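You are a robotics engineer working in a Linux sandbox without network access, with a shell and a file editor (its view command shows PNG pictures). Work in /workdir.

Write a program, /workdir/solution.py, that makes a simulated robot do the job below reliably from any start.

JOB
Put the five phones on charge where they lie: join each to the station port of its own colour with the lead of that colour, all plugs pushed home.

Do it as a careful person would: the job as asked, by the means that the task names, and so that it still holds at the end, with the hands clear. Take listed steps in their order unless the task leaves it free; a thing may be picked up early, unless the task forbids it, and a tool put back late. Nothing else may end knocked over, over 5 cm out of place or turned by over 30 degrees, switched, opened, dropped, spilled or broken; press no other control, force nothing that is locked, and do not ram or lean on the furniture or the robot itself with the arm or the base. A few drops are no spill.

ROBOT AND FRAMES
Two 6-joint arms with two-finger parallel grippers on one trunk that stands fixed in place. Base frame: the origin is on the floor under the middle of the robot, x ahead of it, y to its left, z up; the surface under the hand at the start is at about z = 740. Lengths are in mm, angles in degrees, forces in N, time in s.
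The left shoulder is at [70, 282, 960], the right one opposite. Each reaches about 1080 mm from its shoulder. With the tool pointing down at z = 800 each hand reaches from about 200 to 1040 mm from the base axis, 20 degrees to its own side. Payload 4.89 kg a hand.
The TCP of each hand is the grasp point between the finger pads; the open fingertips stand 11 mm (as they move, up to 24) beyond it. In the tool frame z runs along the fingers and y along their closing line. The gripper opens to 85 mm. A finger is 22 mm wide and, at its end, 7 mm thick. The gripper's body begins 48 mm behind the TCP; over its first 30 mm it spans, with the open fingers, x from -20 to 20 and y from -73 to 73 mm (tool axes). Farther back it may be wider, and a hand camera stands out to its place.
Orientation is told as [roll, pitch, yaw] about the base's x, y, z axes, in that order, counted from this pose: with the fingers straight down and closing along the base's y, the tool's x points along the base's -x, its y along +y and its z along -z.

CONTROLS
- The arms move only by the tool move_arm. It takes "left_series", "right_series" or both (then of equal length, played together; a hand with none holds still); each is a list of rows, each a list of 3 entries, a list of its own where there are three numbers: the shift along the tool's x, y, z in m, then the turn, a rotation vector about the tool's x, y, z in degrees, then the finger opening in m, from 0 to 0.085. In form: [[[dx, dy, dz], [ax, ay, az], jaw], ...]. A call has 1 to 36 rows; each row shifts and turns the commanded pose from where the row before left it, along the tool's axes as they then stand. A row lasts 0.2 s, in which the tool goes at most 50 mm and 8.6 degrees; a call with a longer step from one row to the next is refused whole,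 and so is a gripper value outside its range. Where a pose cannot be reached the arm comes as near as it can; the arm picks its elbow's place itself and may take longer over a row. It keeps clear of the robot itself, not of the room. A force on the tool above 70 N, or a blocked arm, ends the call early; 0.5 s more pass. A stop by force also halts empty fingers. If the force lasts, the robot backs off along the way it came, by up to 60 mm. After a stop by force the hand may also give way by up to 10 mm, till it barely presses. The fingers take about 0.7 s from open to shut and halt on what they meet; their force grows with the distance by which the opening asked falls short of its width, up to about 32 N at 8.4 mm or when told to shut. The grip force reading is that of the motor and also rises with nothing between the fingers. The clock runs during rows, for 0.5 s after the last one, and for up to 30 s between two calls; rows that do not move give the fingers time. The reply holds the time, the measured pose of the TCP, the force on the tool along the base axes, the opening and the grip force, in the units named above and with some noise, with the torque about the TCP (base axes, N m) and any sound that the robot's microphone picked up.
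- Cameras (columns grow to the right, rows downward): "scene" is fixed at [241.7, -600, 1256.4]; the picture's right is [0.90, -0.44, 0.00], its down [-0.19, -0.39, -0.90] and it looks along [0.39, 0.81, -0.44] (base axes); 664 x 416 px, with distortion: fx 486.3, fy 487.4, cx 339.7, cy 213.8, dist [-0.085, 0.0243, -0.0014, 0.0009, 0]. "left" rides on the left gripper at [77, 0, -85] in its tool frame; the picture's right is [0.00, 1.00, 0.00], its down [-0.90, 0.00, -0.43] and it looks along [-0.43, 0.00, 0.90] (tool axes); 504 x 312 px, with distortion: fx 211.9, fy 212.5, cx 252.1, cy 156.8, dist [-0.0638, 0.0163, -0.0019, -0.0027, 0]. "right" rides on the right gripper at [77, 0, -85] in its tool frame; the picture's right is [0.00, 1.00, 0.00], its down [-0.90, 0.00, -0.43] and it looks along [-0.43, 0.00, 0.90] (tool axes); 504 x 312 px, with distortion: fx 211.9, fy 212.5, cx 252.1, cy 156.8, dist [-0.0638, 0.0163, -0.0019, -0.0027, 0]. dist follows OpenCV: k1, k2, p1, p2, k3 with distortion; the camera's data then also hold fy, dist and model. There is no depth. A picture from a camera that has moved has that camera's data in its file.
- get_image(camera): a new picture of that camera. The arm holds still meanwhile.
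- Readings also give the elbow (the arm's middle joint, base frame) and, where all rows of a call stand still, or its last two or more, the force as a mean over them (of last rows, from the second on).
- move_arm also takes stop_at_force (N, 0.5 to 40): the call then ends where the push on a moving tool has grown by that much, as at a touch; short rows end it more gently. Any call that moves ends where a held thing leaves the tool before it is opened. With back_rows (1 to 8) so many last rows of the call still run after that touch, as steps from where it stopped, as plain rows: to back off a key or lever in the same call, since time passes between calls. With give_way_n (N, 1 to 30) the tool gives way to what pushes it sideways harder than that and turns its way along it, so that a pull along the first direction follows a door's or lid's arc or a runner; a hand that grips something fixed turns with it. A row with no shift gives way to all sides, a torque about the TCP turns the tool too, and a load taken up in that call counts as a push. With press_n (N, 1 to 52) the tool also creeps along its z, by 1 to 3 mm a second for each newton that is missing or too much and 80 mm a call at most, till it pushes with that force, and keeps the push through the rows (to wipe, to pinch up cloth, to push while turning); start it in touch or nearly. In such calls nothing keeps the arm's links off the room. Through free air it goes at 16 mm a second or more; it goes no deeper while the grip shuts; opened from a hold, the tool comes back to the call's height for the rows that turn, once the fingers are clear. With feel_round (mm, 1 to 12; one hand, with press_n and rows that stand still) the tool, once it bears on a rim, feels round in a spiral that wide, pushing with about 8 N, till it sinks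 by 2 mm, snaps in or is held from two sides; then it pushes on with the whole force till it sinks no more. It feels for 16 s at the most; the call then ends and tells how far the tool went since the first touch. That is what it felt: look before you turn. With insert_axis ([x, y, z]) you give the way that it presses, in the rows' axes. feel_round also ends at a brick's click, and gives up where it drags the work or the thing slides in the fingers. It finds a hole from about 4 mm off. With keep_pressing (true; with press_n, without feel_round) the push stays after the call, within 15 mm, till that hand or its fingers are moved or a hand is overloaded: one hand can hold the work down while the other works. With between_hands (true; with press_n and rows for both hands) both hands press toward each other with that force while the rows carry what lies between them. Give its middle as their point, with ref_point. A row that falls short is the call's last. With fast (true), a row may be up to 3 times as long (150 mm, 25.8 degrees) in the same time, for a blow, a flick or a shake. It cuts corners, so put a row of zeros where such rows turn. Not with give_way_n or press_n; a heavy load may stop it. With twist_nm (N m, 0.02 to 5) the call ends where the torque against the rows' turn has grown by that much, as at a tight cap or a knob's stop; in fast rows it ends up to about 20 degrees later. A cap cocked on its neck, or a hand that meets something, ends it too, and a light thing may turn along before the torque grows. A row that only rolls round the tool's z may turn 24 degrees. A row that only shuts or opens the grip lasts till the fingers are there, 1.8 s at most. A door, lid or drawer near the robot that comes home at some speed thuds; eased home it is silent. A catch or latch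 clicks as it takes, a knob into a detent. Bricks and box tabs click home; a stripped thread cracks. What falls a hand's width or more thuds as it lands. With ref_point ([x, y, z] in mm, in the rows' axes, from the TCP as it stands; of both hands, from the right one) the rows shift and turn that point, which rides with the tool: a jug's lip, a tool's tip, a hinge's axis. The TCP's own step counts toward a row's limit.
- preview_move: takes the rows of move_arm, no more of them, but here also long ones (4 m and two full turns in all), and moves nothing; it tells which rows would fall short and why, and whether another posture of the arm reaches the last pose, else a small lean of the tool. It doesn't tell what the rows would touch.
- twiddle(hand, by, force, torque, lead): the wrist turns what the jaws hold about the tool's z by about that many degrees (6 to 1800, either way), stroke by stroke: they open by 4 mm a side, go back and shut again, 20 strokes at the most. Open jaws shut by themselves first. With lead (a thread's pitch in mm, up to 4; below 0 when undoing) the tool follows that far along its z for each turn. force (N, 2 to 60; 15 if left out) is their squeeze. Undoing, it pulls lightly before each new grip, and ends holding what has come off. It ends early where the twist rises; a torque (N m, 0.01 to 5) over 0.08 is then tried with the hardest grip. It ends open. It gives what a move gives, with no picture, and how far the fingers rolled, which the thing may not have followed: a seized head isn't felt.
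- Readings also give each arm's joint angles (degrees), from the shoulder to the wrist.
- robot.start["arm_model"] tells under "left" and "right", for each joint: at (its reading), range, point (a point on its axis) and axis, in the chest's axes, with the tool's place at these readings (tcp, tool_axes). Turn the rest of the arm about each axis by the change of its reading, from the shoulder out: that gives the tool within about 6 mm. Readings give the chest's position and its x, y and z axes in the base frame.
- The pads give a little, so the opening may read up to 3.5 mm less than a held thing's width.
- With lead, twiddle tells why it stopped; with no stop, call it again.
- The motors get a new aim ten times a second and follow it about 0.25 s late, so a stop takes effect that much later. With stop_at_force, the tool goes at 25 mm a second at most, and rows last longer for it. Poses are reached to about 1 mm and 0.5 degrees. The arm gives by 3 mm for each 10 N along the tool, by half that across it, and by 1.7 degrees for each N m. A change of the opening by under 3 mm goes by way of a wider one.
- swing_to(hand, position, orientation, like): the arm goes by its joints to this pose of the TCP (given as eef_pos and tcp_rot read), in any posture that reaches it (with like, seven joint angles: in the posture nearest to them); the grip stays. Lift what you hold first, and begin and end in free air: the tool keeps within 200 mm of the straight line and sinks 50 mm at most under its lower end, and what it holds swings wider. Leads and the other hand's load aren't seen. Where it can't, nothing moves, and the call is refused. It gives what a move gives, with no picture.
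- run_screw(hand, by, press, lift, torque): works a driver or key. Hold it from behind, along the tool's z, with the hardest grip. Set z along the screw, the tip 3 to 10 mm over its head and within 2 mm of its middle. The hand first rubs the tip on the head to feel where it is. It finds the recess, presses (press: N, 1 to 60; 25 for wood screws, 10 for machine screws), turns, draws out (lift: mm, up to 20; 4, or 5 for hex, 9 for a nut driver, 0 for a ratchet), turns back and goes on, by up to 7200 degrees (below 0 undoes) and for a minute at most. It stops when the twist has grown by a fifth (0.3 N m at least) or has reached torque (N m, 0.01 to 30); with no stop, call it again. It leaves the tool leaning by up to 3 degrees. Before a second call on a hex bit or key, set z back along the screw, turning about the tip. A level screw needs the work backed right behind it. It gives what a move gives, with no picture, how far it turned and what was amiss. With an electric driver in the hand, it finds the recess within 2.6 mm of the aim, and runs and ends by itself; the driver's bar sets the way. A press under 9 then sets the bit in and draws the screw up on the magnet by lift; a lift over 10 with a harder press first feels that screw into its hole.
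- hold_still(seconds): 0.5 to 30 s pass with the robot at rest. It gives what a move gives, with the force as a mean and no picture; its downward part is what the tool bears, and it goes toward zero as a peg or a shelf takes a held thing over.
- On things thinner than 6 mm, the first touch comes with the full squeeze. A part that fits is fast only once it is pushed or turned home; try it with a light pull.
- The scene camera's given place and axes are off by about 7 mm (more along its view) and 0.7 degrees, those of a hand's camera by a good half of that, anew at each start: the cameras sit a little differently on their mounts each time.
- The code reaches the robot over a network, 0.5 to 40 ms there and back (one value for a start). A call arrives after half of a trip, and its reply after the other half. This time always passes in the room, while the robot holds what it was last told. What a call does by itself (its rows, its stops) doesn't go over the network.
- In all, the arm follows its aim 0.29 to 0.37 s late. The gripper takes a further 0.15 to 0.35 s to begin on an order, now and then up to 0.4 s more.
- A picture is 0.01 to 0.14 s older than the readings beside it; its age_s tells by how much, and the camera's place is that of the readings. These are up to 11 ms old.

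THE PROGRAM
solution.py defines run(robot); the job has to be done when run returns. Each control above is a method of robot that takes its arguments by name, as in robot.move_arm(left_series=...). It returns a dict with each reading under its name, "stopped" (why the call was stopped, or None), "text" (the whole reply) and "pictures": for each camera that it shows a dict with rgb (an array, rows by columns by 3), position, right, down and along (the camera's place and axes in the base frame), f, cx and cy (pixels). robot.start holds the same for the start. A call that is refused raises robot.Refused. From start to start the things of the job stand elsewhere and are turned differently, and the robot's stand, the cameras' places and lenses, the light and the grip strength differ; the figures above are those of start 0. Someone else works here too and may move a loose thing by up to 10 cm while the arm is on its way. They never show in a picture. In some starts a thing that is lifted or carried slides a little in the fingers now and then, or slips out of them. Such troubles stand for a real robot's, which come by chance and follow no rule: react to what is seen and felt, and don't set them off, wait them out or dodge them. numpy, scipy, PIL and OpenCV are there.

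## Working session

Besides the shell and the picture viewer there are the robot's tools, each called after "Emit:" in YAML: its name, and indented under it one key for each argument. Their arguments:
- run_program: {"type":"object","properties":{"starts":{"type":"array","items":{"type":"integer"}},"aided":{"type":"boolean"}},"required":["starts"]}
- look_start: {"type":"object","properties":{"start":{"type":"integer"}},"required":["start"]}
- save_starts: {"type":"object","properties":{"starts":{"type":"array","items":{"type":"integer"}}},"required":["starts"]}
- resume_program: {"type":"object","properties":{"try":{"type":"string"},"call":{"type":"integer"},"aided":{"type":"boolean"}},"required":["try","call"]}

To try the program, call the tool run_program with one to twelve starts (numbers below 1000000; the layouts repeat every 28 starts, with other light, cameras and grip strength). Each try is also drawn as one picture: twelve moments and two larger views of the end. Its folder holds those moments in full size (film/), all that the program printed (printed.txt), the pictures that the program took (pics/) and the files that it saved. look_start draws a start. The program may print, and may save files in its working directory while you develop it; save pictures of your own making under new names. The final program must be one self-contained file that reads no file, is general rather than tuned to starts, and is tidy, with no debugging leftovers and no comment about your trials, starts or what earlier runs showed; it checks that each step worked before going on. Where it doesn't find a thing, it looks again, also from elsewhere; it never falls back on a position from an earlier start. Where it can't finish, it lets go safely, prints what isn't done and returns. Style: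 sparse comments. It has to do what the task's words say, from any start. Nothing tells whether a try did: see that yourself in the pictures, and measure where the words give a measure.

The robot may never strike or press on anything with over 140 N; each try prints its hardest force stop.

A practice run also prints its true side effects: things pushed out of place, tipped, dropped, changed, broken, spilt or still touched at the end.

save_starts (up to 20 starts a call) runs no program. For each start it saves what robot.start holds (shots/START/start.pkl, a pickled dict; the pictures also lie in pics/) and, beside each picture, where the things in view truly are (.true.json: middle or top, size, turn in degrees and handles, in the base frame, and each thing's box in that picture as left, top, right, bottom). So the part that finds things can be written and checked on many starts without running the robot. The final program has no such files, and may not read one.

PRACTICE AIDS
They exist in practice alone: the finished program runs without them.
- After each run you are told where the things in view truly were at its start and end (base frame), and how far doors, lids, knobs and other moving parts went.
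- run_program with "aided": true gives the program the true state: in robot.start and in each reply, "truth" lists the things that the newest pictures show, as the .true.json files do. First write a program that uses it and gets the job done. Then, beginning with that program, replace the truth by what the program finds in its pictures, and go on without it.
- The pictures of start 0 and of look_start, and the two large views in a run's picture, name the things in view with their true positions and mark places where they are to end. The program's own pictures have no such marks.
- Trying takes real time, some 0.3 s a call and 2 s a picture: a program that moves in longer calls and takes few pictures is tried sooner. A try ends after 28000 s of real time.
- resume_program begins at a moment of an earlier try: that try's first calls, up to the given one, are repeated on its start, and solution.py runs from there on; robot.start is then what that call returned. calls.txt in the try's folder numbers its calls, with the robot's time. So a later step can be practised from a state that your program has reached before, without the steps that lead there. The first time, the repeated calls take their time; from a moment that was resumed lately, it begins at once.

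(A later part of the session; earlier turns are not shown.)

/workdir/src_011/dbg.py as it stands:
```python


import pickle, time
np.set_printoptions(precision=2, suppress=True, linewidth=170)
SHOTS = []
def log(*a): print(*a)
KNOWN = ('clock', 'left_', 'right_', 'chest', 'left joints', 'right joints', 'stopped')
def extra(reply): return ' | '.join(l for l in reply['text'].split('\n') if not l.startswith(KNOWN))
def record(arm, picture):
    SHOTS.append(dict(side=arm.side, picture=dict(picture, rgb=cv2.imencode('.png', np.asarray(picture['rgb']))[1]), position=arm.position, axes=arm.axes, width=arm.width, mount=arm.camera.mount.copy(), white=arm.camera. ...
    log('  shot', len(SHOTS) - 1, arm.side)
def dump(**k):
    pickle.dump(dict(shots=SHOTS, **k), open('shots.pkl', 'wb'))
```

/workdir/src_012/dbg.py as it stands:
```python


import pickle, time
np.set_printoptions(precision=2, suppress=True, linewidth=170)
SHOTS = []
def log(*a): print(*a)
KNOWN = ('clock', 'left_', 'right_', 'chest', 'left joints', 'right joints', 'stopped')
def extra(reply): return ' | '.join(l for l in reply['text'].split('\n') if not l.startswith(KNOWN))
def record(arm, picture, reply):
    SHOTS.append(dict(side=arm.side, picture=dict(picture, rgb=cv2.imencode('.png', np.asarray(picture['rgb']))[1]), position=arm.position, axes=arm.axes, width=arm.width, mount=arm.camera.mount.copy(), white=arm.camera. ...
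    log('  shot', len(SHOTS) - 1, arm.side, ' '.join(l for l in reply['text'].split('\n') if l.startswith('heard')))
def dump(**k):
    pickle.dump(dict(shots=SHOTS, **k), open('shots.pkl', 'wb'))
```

View /workdir/runs/013_start11/film.png

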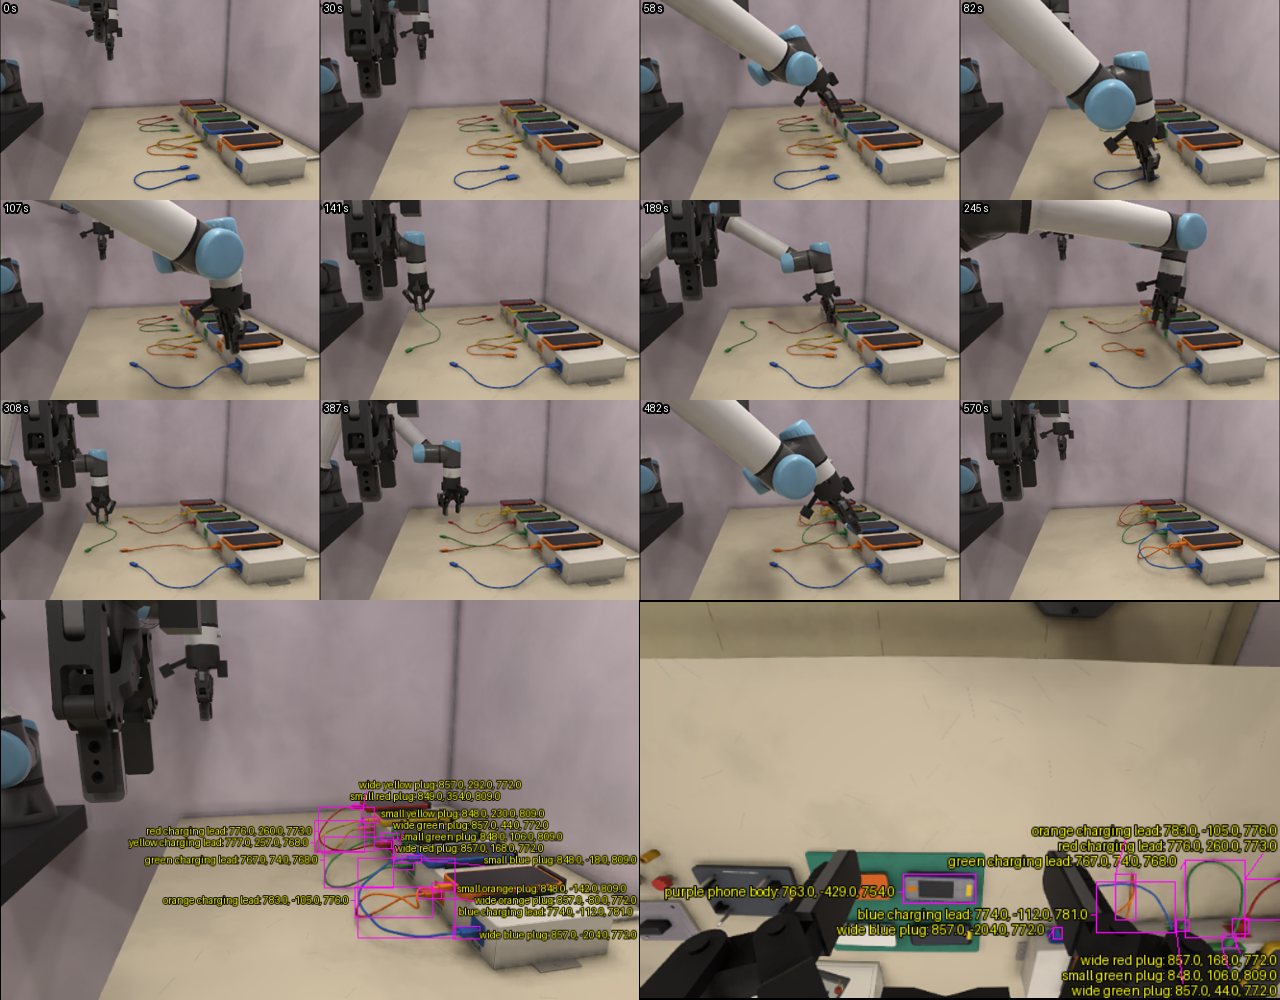

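```bash
cd /workdir; ls; wc -l src/*.py; cat build.py; cat src/a_head.py src/dbg.py
```

```text
base0.py
brief.sh
build.py
colstat.py
ed.py
geo0.py
ins.py
m1.pkl
mont.py
off.py
pics
rounds.sh
runs
shots
shots.py
show.py
solution.py
src
src_011
src_012
start0
t1.py
t2.py
t3.py
t4.py
t5.py
t6.py
t7.py
t8.py
v
  217 src/a_head.py
  222 src/b_plug.py
  160 src/c_arm.py
  126 src/d_survey.py
   15 src/dbg.py
  128 src/e_grasp.py
  527 src/f_job.py
  383 src/old_job.py
   71 src/x1.py
   25 src/x2.py
   41 src/x3.py
 1915 total
import sys
parts=['a_head','dbg','b_plug','c_arm','d_survey']+sys.argv[1:]
open('solution.py','w').write(''.join(open(f'src/{p}.py').read() for p in parts))
"""Puts five phones on charge: each lead goes from the station port to the phone of its colour."""
from functools import lru_cache
from itertools import combinations, permutations

import cv2
import numpy as np
from scipy import ndimage
from scipy.optimize import least_squares
from scipy.spatial import cKDTree
from scipy.spatial.transform import Rotation

HANDS = ("left", "right")
# Hue, its spread and the full saturation of each colour.
HUES = {"red": (-2, 13, 0.75), "orange": (25.5, 12, 0.75), "yellow": (50, 13, 0.75),
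        "green": (133, 29, 0.52), "blue": (222, 18, 0.75)}
TABLE_Z = 740.0
UP = np.array([0.0, 0.0, 1.0])

# The station, in mm: colour plates with their slots, and the phones on top.
PLATE_SIZE = (38.0, 30.5)
PHONE_WIDTH, PHONE_THICKNESS, PHONE_OVERHANG = 76.0, 14.0, 10.0
SLOT_RISE = {"wide": 32.0, "small": 69.0}
SLOT_SIZE = {"wide": (15.3, 7.7), "small": (11.7, 5.5)}


def turn(axes, degrees):
    return Rotation.from_euler(axes, degrees, degrees=True).as_matrix()


def tool_axes(yaw=0.0, lean=0.0, roll=0.0):
    """Fingers down, leaning forward by lean and sideways by roll, then turned by yaw."""
    return turn("yxz", [-lean, roll, yaw]) @ np.diag([-1.0, 1.0, -1.0])


def yaw_of(axes):
    return float(np.degrees(np.arctan2(-axes[0, 1], axes[1, 1])))


def wrap(degrees):
    return (degrees + 180.0) % 360.0 - 180.0


def norm(vector):
    return float(np.linalg.norm(vector))


class Camera:
    """What is learnt about a hand camera: its white point and the error of its mount."""

    def __init__(self):
        self.white = None
        self.mount = np.zeros(6)


class View:
    """One picture with its geometry and a soft mask for each colour."""

    def __init__(self, picture, camera):
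        self.picture, self.camera = picture, camera
        self.rgb = np.asarray(picture["rgb"], np.float32)
        left, _, right = np.linalg.svd(np.array([picture[k] for k in ("right", "down", "along")], float).T)
        self.given_axes = left @ right
        self.given_origin = np.array(picture["position"], float)
        self.masks = {}
        self.hsv = None
        self.remount(camera.mount)

    def remount(self, mount):
        self.origin = self.given_origin + self.given_axes @ mount[:3]
        self.axes = self.given_axes @ Rotation.from_rotvec(np.radians(mount[3:6])).as_matrix()

    def project(self, points):
        p = self.picture
        local = (np.asarray(points, float) - self.origin) @ self.axes
        depth = np.maximum(local[..., 2], 1.0)
        x, y = np.clip(local[..., 0] / depth, -3, 3), np.clip(local[..., 1] / depth, -3, 3)
        k1, k2, p1, p2, k3 = p.get("dist", np.zeros(5))
        r = x * x + y * y
        u = x * k + 2 * p1 * x * y + p2 * (r + 2 * x * x)
        v = y * k + p1 * (r + 2 * y * y) + 2 * p2 * x * y
        return np.stack([u * p["f"] + p["cx"], v * p.get("fy", p["f"]) + p["cy"]], -1)

    def ray(self, pixel):
        p = self.picture
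        matrix = np.array([[p["f"], 0, p["cx"]], [0, p.get("fy", p["f"]), p["cy"]], [0, 0, 1.0]])
        flat = cv2.undistortPoints(np.array([[pixel]], float), matrix, np.array(p.get("dist", np.zeros(5)), float))
        way = self.axes @ np.append(flat[0, 0], 1.0)
        return way / norm(way)

    def at_height(self, pixel, z):
        way = self.ray(pixel)
        return self.origin + way * (z - self.origin[2]) / way[2]

    def shows(self, points, margin=4):
        uv = self.project(points)
        height, width = self.rgb.shape[:2]
        return ((uv >= margin) & (uv <= np.array([width, height]) - 1 - margin)).all(-1)

    def sample(self, image, points, border=0.0):
        uv = self.project(points).astype(np.float32)
        return cv2.remap(image, uv[..., 0], uv[..., 1], cv2.INTER_LINEAR, borderValue=border)

    def balanced(self):
        if self.hsv is None:
            self.hsv = cv2.cvtColor((self.rgb / self.camera.white).astype(np.float32), cv2.COLOR_RGB2HSV)
        return self.hsv

    def mask(self, colour):
        if colour not in self.masks:
            hue, saturation, value = cv2.split(self.balanced())
            middle, spread, full = HUES[colour]
            gate = np.clip((spread + 2 - np.abs(wrap(hue - middle))) / 4, 0, 1)
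            strength = saturation / full * value / np.maximum(value, 55.0)
            self.masks[colour] = (gate * np.clip((strength - 0.187) / 0.48, 0, 1)).astype(np.float32)
        return self.masks[colour]

    def chroma(self, colour):
        """How much of the colour each pixel holds; unlike the mask, it blends evenly across edges."""
        tint = cv2.cvtColor(np.float32([[[HUES[colour][0] % 360, 1, 1]]]), cv2.COLOR_HSV2RGB)[0, 0]
        return (self.rgb @ ((tint - tint.mean()) / self.camera.white)).astype(np.float32)

    def footprint(self, point, way):
        """Millimetres along way that one pixel covers at point."""
        return 1.0 / max(norm(self.project(point + way) - self.project(point)), 1e-3)


def plane_grid(middle, across, up, half, step):
    a, b = (np.arange(-round(h / step), round(h / step) + 1) * step for h in half)
    return middle + a[None, :, None] * across + b[:, None, None] * up


def box_image(size, half, step, radius=0.0):
    a, b = (np.abs(np.arange(-round(h / step), round(h / step) + 1) * step) for h in half)
    da, db = a[None] - size[0] / 2 + radius, b[:, None] - size[1] / 2 + radius
    distance = np.hypot(np.maximum(da, 0), np.maximum(db, 0)) + np.minimum(np.maximum(da, db), 0) - radius
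    return np.clip(0.5 - distance / step, 0, 1).astype(np.float32)


def measure_white(view):
    """The table's colour, scaled to unit brightness; it stands for white in all colour tests."""
    points = plane_grid(np.array([560.0, view.origin[1] / 2, TABLE_Z]), np.eye(3)[0], np.eye(3)[1], (110, 200), 5)
    colour = np.median(view.sample(view.rgb, points)[view.shows(points)], axis=0)
    return colour / colour.mean()


def find_plates(views):
    """Rough places of the colour plates: the upright plane on which most of them look right."""
    step, half = 2.0, (PLATE_SIZE[0] / 2 + 8, PLATE_SIZE[1] / 2 + 6)
    inside = box_image(PLATE_SIZE, half, step)
    template = inside / inside.sum() - (1 - inside) / (1 - inside).sum()
    best_total, best = 0.0, {}
    for x in np.arange(560.0, 1040.0, 4.0):
        grid = plane_grid(np.array([x, 100.0, TABLE_Z + SLOT_RISE["wide"]]), np.eye(3)[1], UP, (600, half[1]), step)
        found = {}
        for view in views:
            uv = view.project(grid).astype(np.float32)
            for colour in HUES:
                strip = cv2.remap(view.mask(colour), uv[..., 0], uv[..., 1], cv2.INTER_LINEAR)
                scores = cv2.matchTemplate(strip, template, cv2.TM_CCORR)[0]
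                k = int(scores.argmax())
                if scores[k] > found.get(colour, (0.45,))[0]:
                    found[colour] = (scores[k], grid[template.shape[0] // 2, k + template.shape[1] // 2])
        total = sum(score for score, _ in found.values())
        if total > best_total:
            best_total, best = total, {colour: place for colour, (_, place) in found.items()}
    return best


def find_slot(view, colour, kind, guess, across, search):
    """The pixel of a slot's middle, sought within search (sideways, upright) of guess, or None."""
    step = 0.25
    if kind == "wide":
        half = (PLATE_SIZE[0] / 2 + 3, PLATE_SIZE[1] / 2 + 3)
        template = box_image(PLATE_SIZE, half, step, 4.0) - box_image(SLOT_SIZE[kind], half, step)
    else:
        half = (SLOT_SIZE[kind][0] / 2 + 7, SLOT_SIZE[kind][1] / 2 + 2.5)
        template = 1 - box_image(SLOT_SIZE[kind], half, step)
    blur = np.array([view.footprint(guess, UP), view.footprint(guess, across)])
    if blur.max() > (3.0 if kind == "wide" else 1.9):
        return None
    template = ndimage.gaussian_filter(template, 0.7 * blur / step, mode="nearest")
    grid = plane_grid(guess, across, UP, np.add(half, search), step)
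    scores = cv2.matchTemplate(view.sample(view.chroma(colour), grid), template, cv2.TM_CCOEFF_NORMED)
    row, column = np.unravel_index(np.argmax(scores), scores.shape)
    if not (0 < row < scores.shape[0] - 1 and 0 < column < scores.shape[1] - 1):
        return None
    if scores[row, column] < (0.85 if kind == "wide" else 0.8):
        return None
    point = grid[row + template.shape[0] // 2, column + template.shape[1] // 2].copy()
    for way, (a, b, c) in ((UP, scores[row - 1:row + 2, column]), (across, scores[row, column - 1:column + 2])):
        point += way * step * 0.5 * (a - c) / min(a - 2 * b + c, -1e-9)
    if not view.shows(np.array([point - across * half[0], point + across * half[0]]), 2).all():
        return None
    return view.project(point)


def adjust(camera, sightings, guesses):
    """Solves for the camera's mount error and the slots' places from (view, key, pixel) sightings."""
    keys = sorted({key for _, key, _ in sightings})
    views = {view: [(keys.index(k), pixel) for v, k, pixel in sightings if v is view] for view, _, _ in sightings}
    start = np.array([guesses[key] for key in keys])
    heights = np.array([TABLE_Z + SLOT_RISE[kind] for _, kind in keys])

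    def errors(values):
        points = values[6:].reshape(-1, 3)
        parts = [values[:6] / np.array([4, 4, 4, 0.5, 0.5, 0.5]), (points - start).ravel() / 40,
                 (points[:, 2] - heights) / 0.25]
        for view, seen in views.items():
            view.remount(values[:6])
            parts.append((view.project(points[[k for k, _ in seen]]) - [pixel for _, pixel in seen]).ravel() / 0.15)
        return np.concatenate(parts)

    fit = least_squares(errors, np.append(camera.mount, start), loss="soft_l1", f_scale=2.0)
    camera.mount = fit.x[:6]
    misfit = errors(fit.x)[-2 * len(sightings):] * 0.15
    return dict(zip(keys, fit.x[6:].reshape(-1, 3))), float(np.sqrt(np.mean(misfit ** 2)))


import pickle, time
np.set_printoptions(precision=2, suppress=True, linewidth=170)
SHOTS = []
LOG = []
def log(*a): LOG.append(' '.join(map(str, a)))
KNOWN = ('clock', 'left_', 'right_', 'chest', 'left joints', 'right joints', 'stopped')
def extra(reply): return ' | '.join(l for l in reply['text'].split('\n') if not l.startswith(KNOWN))
def record(arm, picture, reply):
    SHOTS.append(dict(side=arm.side, picture=dict(picture, rgb=cv2.imencode('.png', np.asarray(picture['rgb']))[1]), position=arm.position, axes=arm.axes, width=arm.width, mount=arm.camera.mount.copy(), white=arm.camera.white, clock=arm.reply['clock']))
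    log('  shot', len(SHOTS) - 1, arm.side, ' '.join(l for l in reply['text'].split('\n') if l.startswith('heard')))
def dump(**k):
    open('log.txt', 'w').write('\n'.join(LOG) + '\n')
    pickle.dump(dict(shots=SHOTS, **k), open('shots.pkl', 'wb'))
```

```bash
cd /workdir; cat src/b_plug.py
```

```text
class Shape:
    """A plug about the middle of its body: x to the nose, y across, z through its thickness."""

    def __init__(self, length, width, thickness, nose, nose_width, nose_thickness):
        self.length, self.width, self.thickness, self.nose = length, width, thickness, nose
        self.tip = length / 2 + nose
        signs = np.array([[a, b, c] for a in (-1, 1) for b in (-1, 1) for c in (-1, 1)], float)
        core = signs * (np.array([length, width, thickness]) / 2 - 1.3)
        bulges = np.vstack([np.eye(3), (1 - np.eye(3)) * 0.707]) * 1.3
        self.body = (core[:, None] + signs[:, None] * bulges).reshape(-1, 3)
        self.metal = signs * [nose / 2, nose_width / 2, nose_thickness / 2] + [self.tip - nose / 2, 0, 0]
        ring = np.array([[0, np.cos(a), np.sin(a)] for a in np.arange(10) * np.pi / 5])
        self.collar = np.vstack([ring * 2.5 - [length / 2, 0, 0], ring * 2.4 - [length / 2 + 10, 0, 0]])
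        self.tail = np.vstack([ring * 3.5 - [length / 2 + 10, 0, 0], ring * 9 - [length / 2 + 22, 0, 0]])
        self.front = np.array([[x, y, thickness / 2] for x in (8 - length / 2, 45) for y in (-25, 25)])


SHAPES = {"wide": Shape(25.0, 15.6, 8.3, 9.5, 12.0, 4.5), "small": Shape(21.0, 12.0, 8.3, 7.0, 8.4, 2.6)}
CABLE = Shape(26.0, 4.0, 4.0, 0.0, 0.0, 0.0)
OTHER_END = {"wide": "small", "small": "wide", "cable": "wide"}
COLOUR_BLEED = 0.4


class Plug:
    """The pose of a wide or small plug, or of a piece of cable that is handled like one."""

    def __init__(self, colour, kind, middle, axes, misfit=0.0):
        self.colour, self.kind, self.shape = colour, kind, SHAPES.get(kind, CABLE)
        self.middle, self.axes, self.misfit = np.array(middle, float), axes, misfit

    @property
    def heading(self):
        return float(np.degrees(np.arctan2(self.axes[1, 0], self.axes[0, 0])))

    @property
    def pitch(self):
        return float(np.degrees(np.arcsin(np.clip(self.axes[2, 0], -1, 1))))

    @property
    def roll(self):
        return float(wrap(2 * np.degrees(np.arctan2(self.axes[2, 1], self.axes[2, 2]))) / 2)

    @property
    def over_table(self):
        return float(self.points(np.vstack([self.shape.body, self.shape.metal]))[:, 2].min() - TABLE_Z)

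    def points(self, local):
        return self.middle + np.asarray(local, float) @ self.axes.T

    def shifted(self, change):
        """The plug moved along and turned about its own axes."""
        axes = self.axes @ Rotation.from_rotvec(np.radians(change[3:6])).as_matrix()
        return Plug(self.colour, self.kind, self.points(change[:3]), axes)
    def __repr__(self):  #DBG
        return f"<{self.colour} {self.kind} {self.middle.round(1)} h{self.heading:.1f} p{self.pitch:.1f} r{self.roll:.1f} m{self.misfit:.3f}>"  #DBG


def outline_distance(corners, pixels):
    """Signed distance of pixels from the convex outline of the projected corners."""
    hull = corners[cv2.convexHull(corners.astype(np.float32), returnPoints=False)[:, 0]]
    edges = np.roll(hull, -1, 0) - hull
    normals = edges[:, ::-1] * [1, -1] / np.maximum(np.linalg.norm(edges, axis=1, keepdims=True), 1e-9)
    return (pixels @ normals.T - (hull * normals).sum(1)).max(1)


def silhouette(view, plug, pixels):
    shape = plug.shape
    distance = np.minimum(*(outline_distance(view.project(plug.points(part)), pixels)
                            for part in (shape.body, shape.collar)))
    if (view.origin - plug.middle) @ plug.axes[:, 0] > shape.length / 2:
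        distance = np.maximum(distance, -outline_distance(view.project(plug.points(shape.metal)), pixels))
    return distance


def evidence(view, plug, reach, rear_only=False):
    """The pixels round a plug that tell of its outline, with their mask values and weights."""
    shape = plug.shape
    uv = view.project(plug.points(np.vstack([shape.body, shape.collar])))
    pad = reach * view.picture["f"] / norm(plug.middle - view.origin) + 1.5
    low = np.maximum(uv.min(0) - pad, 0).astype(int)
    high = np.minimum(uv.max(0) + pad + 1, view.rgb.shape[1::-1]).astype(int)
    if (high - low < 4).any():
        return None
    stride = 1 + int((high - low).max() // 70)
    rows, columns = (a.ravel() for a in np.mgrid[low[1]:high[1]:stride, low[0]:high[0]:stride])
    pixels = np.stack([columns, rows], -1).astype(float)
    distance = silhouette(view, plug, pixels)
    keep = (distance < pad) & ((outline_distance(view.project(plug.points(shape.tail)), pixels) > 0) | (distance < 0))
    if rear_only:
        keep &= outline_distance(view.project(plug.points(shape.front)), pixels) > 0
    rows, columns = rows[keep], columns[keep]
    others = sum(view.mask(colour)[rows, columns] for colour in HUES if colour != plug.colour)
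    return pixels[keep], view.mask(plug.colour)[rows, columns], np.clip(1 - 1.5 * others, 0.25, 1)


def fit_plug(views, guess, freedom, softness=(1.2, 0.5), rear_only=False):
    """Fits the plug's outline to the views. freedom: how far each of its six coordinates may stray."""
    freedom = np.array(freedom, float)
    free = np.flatnonzero(freedom)
    values, plug = np.zeros(len(free) + 1), guess

    def posed(values):
        change = np.zeros(6)
        change[free] = values[:-1]
        return guess.shifted(change)

    for soft in softness:
        data = [(view, found) for view in views for found in [evidence(view, plug, 3 * soft + 1, rear_only)] if found]
        if not data:
            return None

        def errors(values):
            trial = posed(values)
            parts = [values / np.append(freedom[free], 0.15) * 0.5]
            for view, (pixels, seen, weights) in data:
                distance = silhouette(view, trial, pixels) - COLOUR_BLEED - values[-1]
                parts.append((0.5 - 0.5 * np.tanh(distance / (2 * soft * 0.7)) - seen) * weights)
            return np.concatenate(parts)

        def slopes(values):
            here = errors(values)
            return np.stack([(errors(values + step) - here) / 0.02 for step in np.eye(len(values)) * 0.02], 1)

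        values = least_squares(errors, values, slopes, loss="soft_l1", f_scale=0.3, max_nfev=14, ftol=1e-4).x
        plug = posed(values)
    area = sum((silhouette(view, plug, found[0]) < 0).sum() for view, found in data)
    plug.misfit = float((errors(values)[len(values):] ** 2).sum() / max(area, 1))
    return plug


def lying(colour, kind, place, heading):
    height = SHAPES.get(kind, CABLE).thickness / 2
    return Plug(colour, kind, [place[0], place[1], TABLE_Z + height], turn("z", heading))


def table_grid(middle, half, height, step=1.0):
    return plane_grid(np.array([middle[0], middle[1], TABLE_Z + height]), np.eye(3)[0], np.eye(3)[1], half, step)


FLAT = (10, 10, 0, 0, 0, 30)
LOOSE = (5, 5, 1.5, 5, 3, 15)


def find_plugs(view, colour, middle, half, station):
    """The plugs of this colour that lie on the table round middle, by kind."""
    grid = table_grid(middle, half, 5)
    mask = view.sample(view.mask(colour), grid) > 0.45
    mask[mask] = ~station.hides(view, grid[mask])
    depth = cv2.distanceTransform(mask.astype(np.uint8), cv2.DIST_L2, 5)
    labels, count = ndimage.label(depth >= 4.0)
    found, ring = {}, np.arange(0, 360, 20.0)
    for label in range(1, count + 1):
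        core = labels == label
        if core.sum() < 12 or depth[core].max() > 16:
            continue
        place = np.average(grid[core], 0, depth[core] - 3.8)
        heading = ring[np.argmin([rough_score(view, lying(colour, "small", place, trial)) for trial in ring])]
        fits = [fit_plug([view], lying(colour, kind, place, heading + back), FLAT) for kind in SHAPES for back in (0, 180)]
        fits = [plug for plug in fits if plug is not None and view.shows(plug.points(plug.shape.body), 1).all()]
        best = min(fits, key=lambda plug: plug.misfit, default=None)
        log("    spot", best, [round(p.misfit, 3) for p in fits])  #DBG
        if best is not None and best.misfit < (found[best.kind].misfit if best.kind in found else 0.16):
            found[best.kind] = best
    return found


def rough_score(view, plug):
    found = evidence(view, plug, 3.0)
    if found is None:
        return 9.0
    inside = silhouette(view, plug, found[0]) < 0
    return float(((inside - found[1]) ** 2 * found[2]).sum() / max(inside.sum(), 1))


def find_cable(view, colour, middle, half, station):
    """A piece of this lead's cable with room for the fingers beside it; it lies near a plug and points to it."""
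    grid = table_grid(middle, half, 2)
    covered = station.hides(view, grid) | ~view.shows(grid)
    own = (view.sample(view.mask(colour), grid) > 0.45) & ~covered
    foreign = (sum(view.sample(view.mask(other), grid) for other in HUES if other != colour) > 0.45) | covered
    plugs = ndimage.distance_transform_edt(own) > 5
    to_plug, nearest = ndimage.distance_transform_edt(~plugs, return_indices=True)
    remoteness = 0.3 * (to_plug if plugs.any() else 150) + np.maximum(0, station.local(grid)[..., 0] + 75)

    def count(mask, window):
        return cv2.filter2D(mask.astype(np.float32), -1, window.astype(np.float32))

    best_cost, found = 60.0, {}
    for heading in np.arange(0, 180, 10.0):
        way = turn("z", heading)
        along, side, _ = np.moveaxis(np.abs(table_grid((0, 0), (28, 28), 0) @ way), -1, 0)
        fingers = (along < 14) & (side < 14)
        cost = remoteness + 5 * count(~own, (along < 11) & (side < 1))
        cost += count(foreign, fingers) + count(foreign, (along < 28) & (side < 6))
        cost += count(own, fingers & (side > 4.5)) + np.maximum(0, count(own, fingers) - 155)
        spot = np.unravel_index(cost.argmin(), cost.shape)
        if cost[spot] < best_cost:
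            backward = (grid[nearest[0][spot], nearest[1][spot]] - grid[spot]) @ way[:, 0] < 0
            best_cost, found = cost[spot], {"cable": lying(colour, "cable", grid[spot], heading - 180 * backward)}
    log("    cable", found, best_cost)  #DBG
    return found


def find_crossings(view, pair, middle, station):
    """For (upper, lower) of two leads, the harm in lifting the lower first: more the more of the upper it lifts."""
    step, joined = 0.8, np.ones((3, 3))
    grid = table_grid(middle, (100, 130), 4, step)
    free = ~station.hides(view, grid)
    leads = {colour: ndimage.binary_opening((view.sample(view.mask(colour), grid) > 0.3) & free, joined) for colour in pair}
    zones, count = ndimage.label(sum(ndimage.distance_transform_edt(~lead) for lead in leads.values()) * step < 6.5, joined)
    harm = dict.fromkeys(permutations(pair), 0.0)
    for zone in (zones == k + 1 for k in range(count)):
        window = ndimage.distance_transform_edt(~zone) * step < 7
        for upper, lower in harm:
            pieces, _ = ndimage.label(leads[lower] & window, joined)
            if (np.bincount(pieces.ravel())[1:] > 25).sum() > 1:
                plugs = ndimage.distance_transform_edt(leads[upper]) * step > 5
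                overhang = ndimage.distance_transform_edt(~plugs)[zone].min() * step if plugs.any() else 120
                harm[upper, lower] += 2 + min(overhang, 120) / 9
    return harm
```

```bash
cd /workdir; cat src/c_arm.py
```

```text
CAMERA_PLACE, CAMERA_WAY = np.array([77.0, 0.0, -85.0]), np.array([-0.43, 0.0, 0.903])
# The wrist lies behind the TCP, beside the plane of the arm's links, at the end of one short link.
WRIST_BACK, WRIST_OFFSET, WRIST_LINK = 242.0, 134.0, 100.0
ARM_SPAN = 804.0
CROSSING = 175.0
OPEN = 85.0


def fingertip_reach(opening):
    return float(np.interp(opening, [0, 15, 30, 50, 70, 85], [24.0, 24.0, 23.5, 21.0, 16.5, 11.0]))


def gripper_points(opening):
    """Points on the outside of fingers, links, palm and camera, in the tool frame."""
    half, tip = opening / 2, fingertip_reach(opening)
    points = []
    for rise in np.arange(0.0, 112.0, 4.0):
        depth = np.interp(rise, [35, 40, 56, 61, 96, 100], [11, 13.5, 13.5, 19.5, 19.5, 38])
        side = np.interp(rise, [0, 6, 9, 34, 40, 87, 100], [half + 7, half + 7, half + 11, half + 11, half + 20, 61 + half / 4, 55])
        points += [[x, sign * y, tip - rise] for x in (-depth, 0, depth) for sign in (-1, 1)
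                   for y in np.linspace(half, side, 2 + int((side - half) // 8))]
    points += [[x, y, -77] for x in (-55, -42, 60, 80, 102) for y in (-18, 0, 18)]
    return np.array(points)


def between(first, second, share):
    """A pose on the way from one to the other; the wrist turns through its middle, not through its end stop."""
    swivel = yaw_of(second[1]) - yaw_of(first[1])
    rest = Rotation.from_matrix((turn("z", swivel) @ first[1]).T @ second[1]).as_rotvec()
    axes = turn("z", share * swivel) @ first[1] @ Rotation.from_rotvec(share * rest).as_matrix()
    return first[0] + share * (second[0] - first[0]), axes


class Arm:
    """One hand, moved by poses in the base frame (mm)."""

    def __init__(self, robot, side):
        self.robot, self.side, self.camera = robot, side, Camera()
        self.sign = 1 if side == "left" else -1
        self.shoulder = np.add(robot.start["arm_model"][side]["point"][0], robot.start["chest position"])
        self.snaps = self.pops = 0
        self.read(robot.start)
        self.jaw = OPEN
        self.aim, self.aim_axes, self.doubt = self.position, self.axes, 0.1

    def read(self, reply):
        self.reply, self.stopped = reply, reply.get("stopped")
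        self.position = np.array(reply[self.side + "_eef_pos"], float)
        self.axes = turn("xyz", reply[self.side + "_tcp_rot"]) @ tool_axes()
        self.force = np.array(reply.get(self.side + "_mean force") or reply[self.side + "_force"], float)
        self.width = float(reply[self.side + "_width"])
        self.listen(reply)

    def listen(self, reply):
        heard = " ".join(line for line in reply["text"].splitlines() if line.startswith("heard"))
        self.snaps += heard.count("snap")
        self.pops += heard.count("pop")

    def bearing(self, place):
        x, y, _ = place - self.shoulder
        return np.degrees(np.arctan2(y, x) + self.sign * np.arcsin(min(1.0, WRIST_OFFSET / np.hypot(x, y))))

    def can_turn(self, place, yaw):
        """Whether the wrist's last joint allows this yaw over this place."""
        return abs(yaw) < 176 and abs(yaw - self.bearing(place)) < 166

    def stretch(self, position, axes):
        wrist = position - axes[:, 2] * WRIST_BACK
        plane = turn("z", self.bearing(wrist))
        link = np.cross(axes[:, 2], plane[:, 1])
        return norm(((wrist - link / norm(link) * WRIST_LINK - self.shoulder) @ plane)[[0, 2]])

    def within_reach(self, position, axes):
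        """The nearest place that the arm reaches while it keeps clear of the other, parked one."""
        position = np.array(position, float)
        position[1] = self.sign * max(self.sign * position[1], -CROSSING)
        for _ in range(3):
            way = (self.shoulder - position) * [1, 1, 0]
            position += way / norm(way) * max(0.0, self.stretch(position, axes) - ARM_SPAN)
        return position

    def play(self, rows, **options):
        """Runs rows and keeps track of the commanded pose, from which the next rows count."""
        self.read(self.robot.move_arm(**{self.side + "_series": rows}, **options))
        log("  %s %d rows %s -> %s %s F%s w%.1f t%.1f %s %s" % (self.side[0], len(rows), {k: v for k, v in options.items() if k != "insert_axis"} or "", self.position, self.reply[self.side + "_tcp_rot"], self.force, self.width, self.reply["clock"], (self.stopped or "")[:75], extra(self.reply)))  #DBG
        if self.stopped or "press_n" in options or "give_way_n" in options:
            self.aim, self.aim_axes, self.doubt = self.position, self.axes, 3.0
            return
        for shift, twist, _ in rows:
            self.aim = self.aim + self.aim_axes @ shift * 1000
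            self.aim_axes = self.aim_axes @ Rotation.from_rotvec(twist, degrees=True).as_matrix()
        if norm(self.position - self.aim) > 8:
            self.doubt = 9.0
        elif norm(self.force) > 2.5:
            return
        gain = self.doubt / (self.doubt + 1)
        self.aim = self.aim + gain * (self.position - self.aim)
        error = Rotation.from_matrix(self.aim_axes.T @ self.axes).as_rotvec()
        self.aim_axes = self.aim_axes @ Rotation.from_rotvec(gain * error).as_matrix()
        self.doubt = gain + 0.02

    def still(self, count):
        return [[[0.0] * 3, [0.0] * 3, self.jaw / 1000] for _ in range(count)]

    def rows_through(self, poses, step):
        rows, now = [], (self.aim, self.aim_axes)
        for position, axes in poses:
            axes = now[1] if axes is None else axes
            start, goal = now, (self.within_reach(position, axes), axes)
            angle = 4 * norm(Rotation.from_matrix(start[1].T @ between(start, goal, 0.25)[1]).as_rotvec(degrees=True))
            count = int(np.ceil(max(norm(goal[0] - start[0]) / step, angle / min(7.5, 0.4 * step + 2), 1e-6)))
            for k in range(count):
                then = between(start, goal, (k + 1) / count)
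                twist = Rotation.from_matrix(now[1].T @ then[1]).as_rotvec(degrees=True)
                rows.append([(now[1].T @ (then[0] - now[0]) / 1000).tolist(), twist.tolist(), self.jaw / 1000])
                now = then
        return rows

    def follow(self, poses, jaw=None, step=40.0, rest=0, **options):
        """Goes through (position, axes) poses in straight lines; says whether nothing stopped it."""
        if jaw is not None:
            self.jaw = min(float(jaw), OPEN)
        rows = self.rows_through(poses, step) + self.still(rest)
        for k in range(0, len(rows), 36):
            self.play(rows[k:k + 36], **options)
            if self.stopped:
                return False
        return True

    def move(self, position, axes=None, **options):
        return self.follow([(position, axes)], **options)

    def glide(self, position, axes):
        """Starts and ends softly, so that a hanging lead does not swing."""
        start = (self.aim, self.aim_axes)
        count = int(max(14, norm(position - self.aim) / 20, abs(yaw_of(axes) - yaw_of(self.aim_axes)) / 4.5))
        shares = 0.5 - 0.5 * np.cos(np.linspace(0, np.pi, count + 1)[1:])
        return self.follow([between(start, (position, axes), share) for share in shares])

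    def grip(self, jaw, rest=3):
        self.jaw = min(float(jaw), OPEN)
        self.play(self.still(rest))

    def press(self, way, newtons, seconds, **options):
        way = (self.aim_axes.T @ way).tolist()
        self.play(self.still(round(seconds / 0.2)), press_n=newtons, insert_axis=way, **options)

    def look(self):
        reply = self.robot.get_image(camera=self.side)
        self.listen(reply)
        record(self, reply["pictures"][self.side], reply)  #DBG
        return View(reply["pictures"][self.side], self.camera)


def viewpoint(target, distance, yaw=0.0, lean=0.0, roll=0.0):
    """The hand's pose from which its camera looks straight at target."""
    axes = tool_axes(yaw, lean, roll)
    return target - axes @ (CAMERA_WAY * distance + CAMERA_PLACE), axes
```

```bash
cd /workdir; cat src/d_survey.py
```

```text
class Station:
    """The ten slots by (colour, kind of plug), and the room that the station takes."""

    def __init__(self, slots):
        self.slots, self.seated = dict(slots), set()
        ports = np.array([place for (_, kind), place in slots.items() if kind == "wide"])
        self.middle = ports.mean(0)
        slope = np.polyfit(ports[:, 1], ports[:, 0], 1)[0] if len(ports) > 1 else 0.0
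        self.heading = -float(np.degrees(np.arctan(slope)))
        self.axes = turn("z", self.heading)
        self.inward, self.across = self.axes[:, 0], self.axes[:, 1]

    def local(self, points):
        return (points - self.middle) @ self.axes

    def at(self, x, y, height=0.0):
        return self.middle + self.axes @ [x, y, TABLE_Z + height - self.middle[2]]

    def standing_out(self, key):
        """How far a phone lies out from the stop behind it."""
        return max(0.0, -PHONE_OVERHANG - self.local(self.slots[key])[0]) if key[1] == "small" else 0.0

    def among_loops(self, place):
        """Whether cables that arch down from the phones may pass over this place."""
        return self.local(place)[0] > -185 and any(
            kind == "small" and abs((place - self.slots[colour, kind]) @ self.across) < 220 for colour, kind in self.seated)

    def seated_plug(self, key):
        return Plug(*key, self.slots[key] - self.inward * SHAPES[key[1]].length / 2, self.axes)

    def boxes(self):
        sides = [self.local(place)[1] for place in self.slots.values()]
        top = SLOT_RISE["small"] - SLOT_RISE["wide"] - PHONE_THICKNESS / 2
        boxes = [([0, min(sides) - 45, -50], [200, max(sides) + 70, top])]
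        for key, place in self.slots.items():
            x, y, z = self.local(place)
            if key[1] == "small":
                for back, half in ((0, PHONE_WIDTH / 2 - 5), (4, PHONE_WIDTH / 2)):
                    boxes.append(([x + back, y - half, top], [200, y + half, top + PHONE_THICKNESS]))
            if key in self.seated:
                shape = SHAPES[key[1]]
                boxes.append(([x - shape.length - 1, y - shape.width / 2, z - 4.5], [x, y + shape.width / 2, z + 4.5]))
                boxes.append(([x - shape.length - 14, y - 3, z - 3], [x, y + 3, z + 3]))
        return np.array(boxes, float)

    def clearance(self, points):
        boxes, local = self.boxes(), self.local(points).reshape(-1, 1, 3)
        outside = np.maximum(boxes[:, 0] - local, local - boxes[:, 1])
        return float((np.linalg.norm(np.maximum(outside, 0), axis=-1) + np.minimum(outside.max(-1), 0)).min())

    def hides(self, view, points):
        """Which points the station, a phone or a seated plug covers in this view, or lie among the things beside it."""
        start, local = self.local(view.origin), self.local(points)
        ways = local - start
        ways = np.where(np.abs(ways) < 1e-6, 1e-6, ways).astype(np.float32)
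        hidden = (local[..., 0] > -190) & (local[..., 1] < self.boxes()[0, 0, 1] - 85)
        for low, high in (self.boxes() + [[-2.5], [2.5]] - start).astype(np.float32):
            first, second = low / ways, high / ways
            enter, leave = np.minimum(first, second).max(-1), np.maximum(first, second).min(-1)
            hidden |= (enter < leave) & (enter < 1) & (leave > 0)
        return hidden


def sight_slots(views, guesses, across, search):
    sightings = []
    for view in views:
        view.remount(view.camera.mount)
        for key, guess in guesses.items():
            pixel = find_slot(view, *key, guess, across, search) if view.shows(guess) else None
            if pixel is not None:
                sightings.append((view, key, pixel))
    return sightings


def find_phone(views, colour, middle, across):
    """The place of a phone's slot, sought along the row of phones through middle."""
    grid = plane_grid(middle, across, UP, (420, 20), 1.0)
    found = []
    for view in views:
        view.remount(view.camera.mount)
        band = view.sample(view.mask(colour), grid)
        scores = cv2.matchTemplate(band, np.full((11, 67), 1 / 737, np.float32), cv2.TM_CCORR)
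        row, column = np.unravel_index(np.argmax(scores), scores.shape)
        if scores[row, column] > 0.6:
            pixel = find_slot(view, colour, "small", grid[row + 5, column + 33], across, (24, 7))
            if pixel is not None:
                found.append(view.at_height(pixel, middle[2]))
    return np.median(found, axis=0) if found else None


def tour(arm, plates, span):
    """Pictures of this span of the station from several sides."""
    x, z = np.mean(list(plates.values()), axis=0)[[0, 2]]
    stops = [(0, -25, 28, 0), (0.05, 0, 44, 0), (0.4, 0, 30, 30), (0.5, 0, 8, 0), (0.6, 0, 30, -30),
             (0.95, 0, 44, 0), (1, 25, 28, 0)]
    views = []
    for share, yaw, lean, roll in stops if arm.side == "right" else stops[::-1]:
        target = np.array([x, span[0] + share * (span[1] - span[0]), z + 28])
        arm.move(*viewpoint(target, 205, yaw, lean, roll), rest=1)
        views.append(arm.look())
    return views


def survey(camera, views, plates):
    """Trues the camera on the slots in its views; gives each slot's place and how often it was seen."""
    across = np.eye(3)[1]
    guesses = {(colour, "wide"): place for colour, place in plates.items()}
    for search in ((30, 28), (6, 6)):
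        sightings = sight_slots(views, guesses, across, search)
        if len(sightings) < 8:
            return {}
        found, _ = adjust(camera, sightings, guesses)
        guesses.update(found)
    ends = np.mean(list(found.values()), axis=0) + [-PHONE_OVERHANG, 0, SLOT_RISE["small"] - SLOT_RISE["wide"]]
    for colour in HUES:
        place = find_phone(views, colour, ends, across)
        if place is not None:
            guesses[colour, "small"] = place
    sightings = sight_slots(views, guesses, across, (4, 4))
    found, error = adjust(camera, sightings, guesses)
    counts = {key: sum(k == key for _, k, _ in sightings) for key in found}
    log("mount", camera.mount, "rms %.3f" % error)  #DBG
    for key in found: log("    slot", key, found[key], counts[key])  #DBG
    return {key: (place, counts[key]) for key, place in found.items() if counts[key] >= 2 and error < 0.5}
```

```bash
cd /workdir; cat src/e_grasp.py
```

```text
FINGER_HALF, FINGER_THICKNESS, FINGER_REACH = 11.0, 7.0, 24.0
GRIP_BEHIND = {"wide": 8.0, "small": 3.5}
GRIP_LEANS = {"wide": (10, 15), "small": (4, 10, 15)}
STEEPEST = 24.0


class Grasp:
    """A way to take a plug: lean of the tool, how far the fingers stay behind the body's front, room beside it."""

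    def __init__(self, plug, lean, behind, room, reverse=False, fit_to_insert=False):
        self.plug, self.options = plug, (lean, behind, room, reverse, fit_to_insert)
        self.fit_to_insert = fit_to_insert and abs(plug.pitch) < STEEPEST
        self.pitch = plug.pitch if self.fit_to_insert else 0.0
        roll = np.radians(plug.roll)
        self.span = plug.shape.width * abs(np.cos(roll)) + plug.shape.thickness * abs(np.sin(roll))
        self.opening = self.span + 2 * room
        self.axes = tool_axes(plug.heading + 180 * reverse, lean + self.pitch)
        self.flat = turn("z", plug.heading)
        self.frame = self.flat @ turn("y", -self.pitch)
        corners = np.array([[x, 0, FINGER_REACH] for x in (-FINGER_HALF, FINGER_HALF)]) @ self.axes.T
        ahead, _, heights = (corners @ self.frame).T
        front = plug.shape.length / 2 * np.cos(np.radians(plug.pitch - self.pitch)) - behind
        self.stretch = (front - np.ptp(ahead), front)
        self.position = plug.middle + self.frame @ [front - ahead.max(), 0, -4.5 - heights.min()]
        self.position[2] = max(self.position[2], TABLE_Z + 0.8 - corners[:, 2].min())

    def renewed(self, plug):
        return Grasp(plug, *self.options)

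    def above(self, distance):
        return self.position - self.axes[:, 2] * distance

    def clearance(self, station):
        points = gripper_points(self.opening) @ self.axes.T
        return min(station.clearance(self.above(distance) + points) for distance in (0, 12, 24, 36))

    def clutter(self, view, station):
        """Area (mm2) of lead that lies where the fingers go down and shut, in a view from straight above."""
        plug = self.plug
        along = np.arange(self.stretch[0] - 1.5, self.stretch[1] + 1.5, 0.5)
        side = np.arange(-self.opening / 2 - FINGER_THICKNESS - 0.5, self.opening / 2 + FINGER_THICKNESS + 0.6, 0.5)
        grid = plug.middle + along[:, None, None] * self.flat[:, 0] + side[None, :, None] * self.flat[:, 1]
        foreign = sum(view.sample(view.mask(colour), grid) for colour in HUES if colour != plug.colour)
        own = view.sample(view.mask(plug.colour), grid) * (np.abs(side) > self.span / 2 + 2.5)
        return float((((foreign + own) > 0.6) & ~station.hides(view, grid)).sum() * 0.25)


def plan_grasp(arm, plug, view, station):
    """The best grasp and the clutter in its way. One that is not fit to insert only serves to lay the plug better."""
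    choices = []
    for reverse in (False, True):
        if not arm.can_turn(plug.middle, wrap(plug.heading + 180 * reverse)):
            continue
        for room in (4.5, 2.5):
            for lean in () if reverse else GRIP_LEANS.get(plug.kind, ()):
                for more in (0, 3):
                    grasp = Grasp(plug, lean, GRIP_BEHIND[plug.kind] + more, room, fit_to_insert=True)
                    choices.append((0.1 * lean + 0.3 * more + (room < 4), grasp))
            for lean in (0, 15, 30, 42, -15):
                for behind in (2, -8, 10, 16, plug.shape.length + 1):
                    cost = 14 + 0.1 * abs(lean) + 0.35 * abs(behind - 2) + (room < 4) + 2 * reverse
                    choices.append((cost, Grasp(plug, lean, behind, room, reverse)))
    best = (np.inf, None, 0.0)
    for cost, grasp in sorted(choices, key=lambda choice: choice[0]):
        if cost >= best[0]:
            break
        clutter = grasp.clutter(view, station)
        if cost + 1.5 * clutter < best[0] and grasp.clearance(station) > 2.0:
            best = (cost + 1.5 * clutter, grasp, clutter)
    return best[1:]


def measure_plug(views, guess):
    """A plug's pose from two views, or None. It may lie flat, rest on its nose or lie on a cable."""
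    plug = fit_plug(views, guess, LOOSE)
    log("close", plug, "over %.1f" % (plug.over_table if plug else 0))  #DBG
    if plug is None or plug.misfit > 0.12 or plug.over_table < -5.0:
        return None
    if plug.over_table > 2.0 or abs(plug.roll) > 15:
        return plug
    flat = lying(plug.colour, plug.kind, plug.middle, plug.heading)
    if abs(plug.pitch) < 5.5 or plug.middle[2] < flat.middle[2] + 0.3:
        return fit_plug(views, flat, FLAT, (0.5,))
    plug = flat.shifted([0, 0, 0, 0, -plug.pitch, 0])
    plug.middle[2] -= plug.over_table
    return plug


def seating_gap(view, home):
    """How far a plug stands out from its seated place, or None if it is not in its slot."""
    shape = home.shape
    widest = shape.nose + (1 if home.kind == "wide" else 20)
    strips = np.array([[[x, sign * (shape.width / 2 - 2), shape.thickness / 2] for sign in (-1, 0, 1)]
                       for x in np.arange(-shape.length / 2 - widest - 5, shape.length / 2 - 6, 0.5)])
    filled = view.sample(view.mask(home.colour), home.points(strips)).min(1) > 0.4
    runs = np.flatnonzero(np.convolve(filled, np.ones(20), "valid") > 17)
    if not len(runs):
        return None
    guess = home.shifted([strips[runs[0], 0, 0] + 1.5 + shape.length / 2, 0, 0, 0, 0, 0])
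    plug = fit_plug([view], guess, (5, 2, 0, 0, 0, 0), rear_only=True)
    if plug is None:
        return None
    offset = (plug.middle - home.middle) @ home.axes
    log("    gap", home.colour, home.kind, offset, "%.3f" % plug.misfit)  #DBG
    return -offset[0] if -offset[0] < widest and abs(offset[1]) < 3.5 else None


class Hold:
    """A plug's pose in the tool frame; it is sound if known well enough to find a slot."""

    def __init__(self, arm, plug, sound):
        self.arm, self.key, self.shape, self.sound = arm, (plug.colour, plug.kind), plug.shape, sound
        self.middle, self.axes = arm.axes.T @ (plug.middle - arm.position), arm.axes.T @ plug.axes
        self.width = arm.width
        self.forward = abs(wrap(yaw_of(arm.axes) - plug.heading)) < 90

    def plug(self):
        return Plug(*self.key, self.arm.position + self.arm.axes @ self.middle, self.arm.axes @ self.axes)

    def pose(self, middle, heading):
        """The hand's pose that brings the plug there, level."""
        axes = turn("z", heading) @ self.axes.T
        return middle - axes @ self.middle, axes

    def lost(self):
        return self.arm.width < self.width - 2.5 or self.arm.width < 1.5
```

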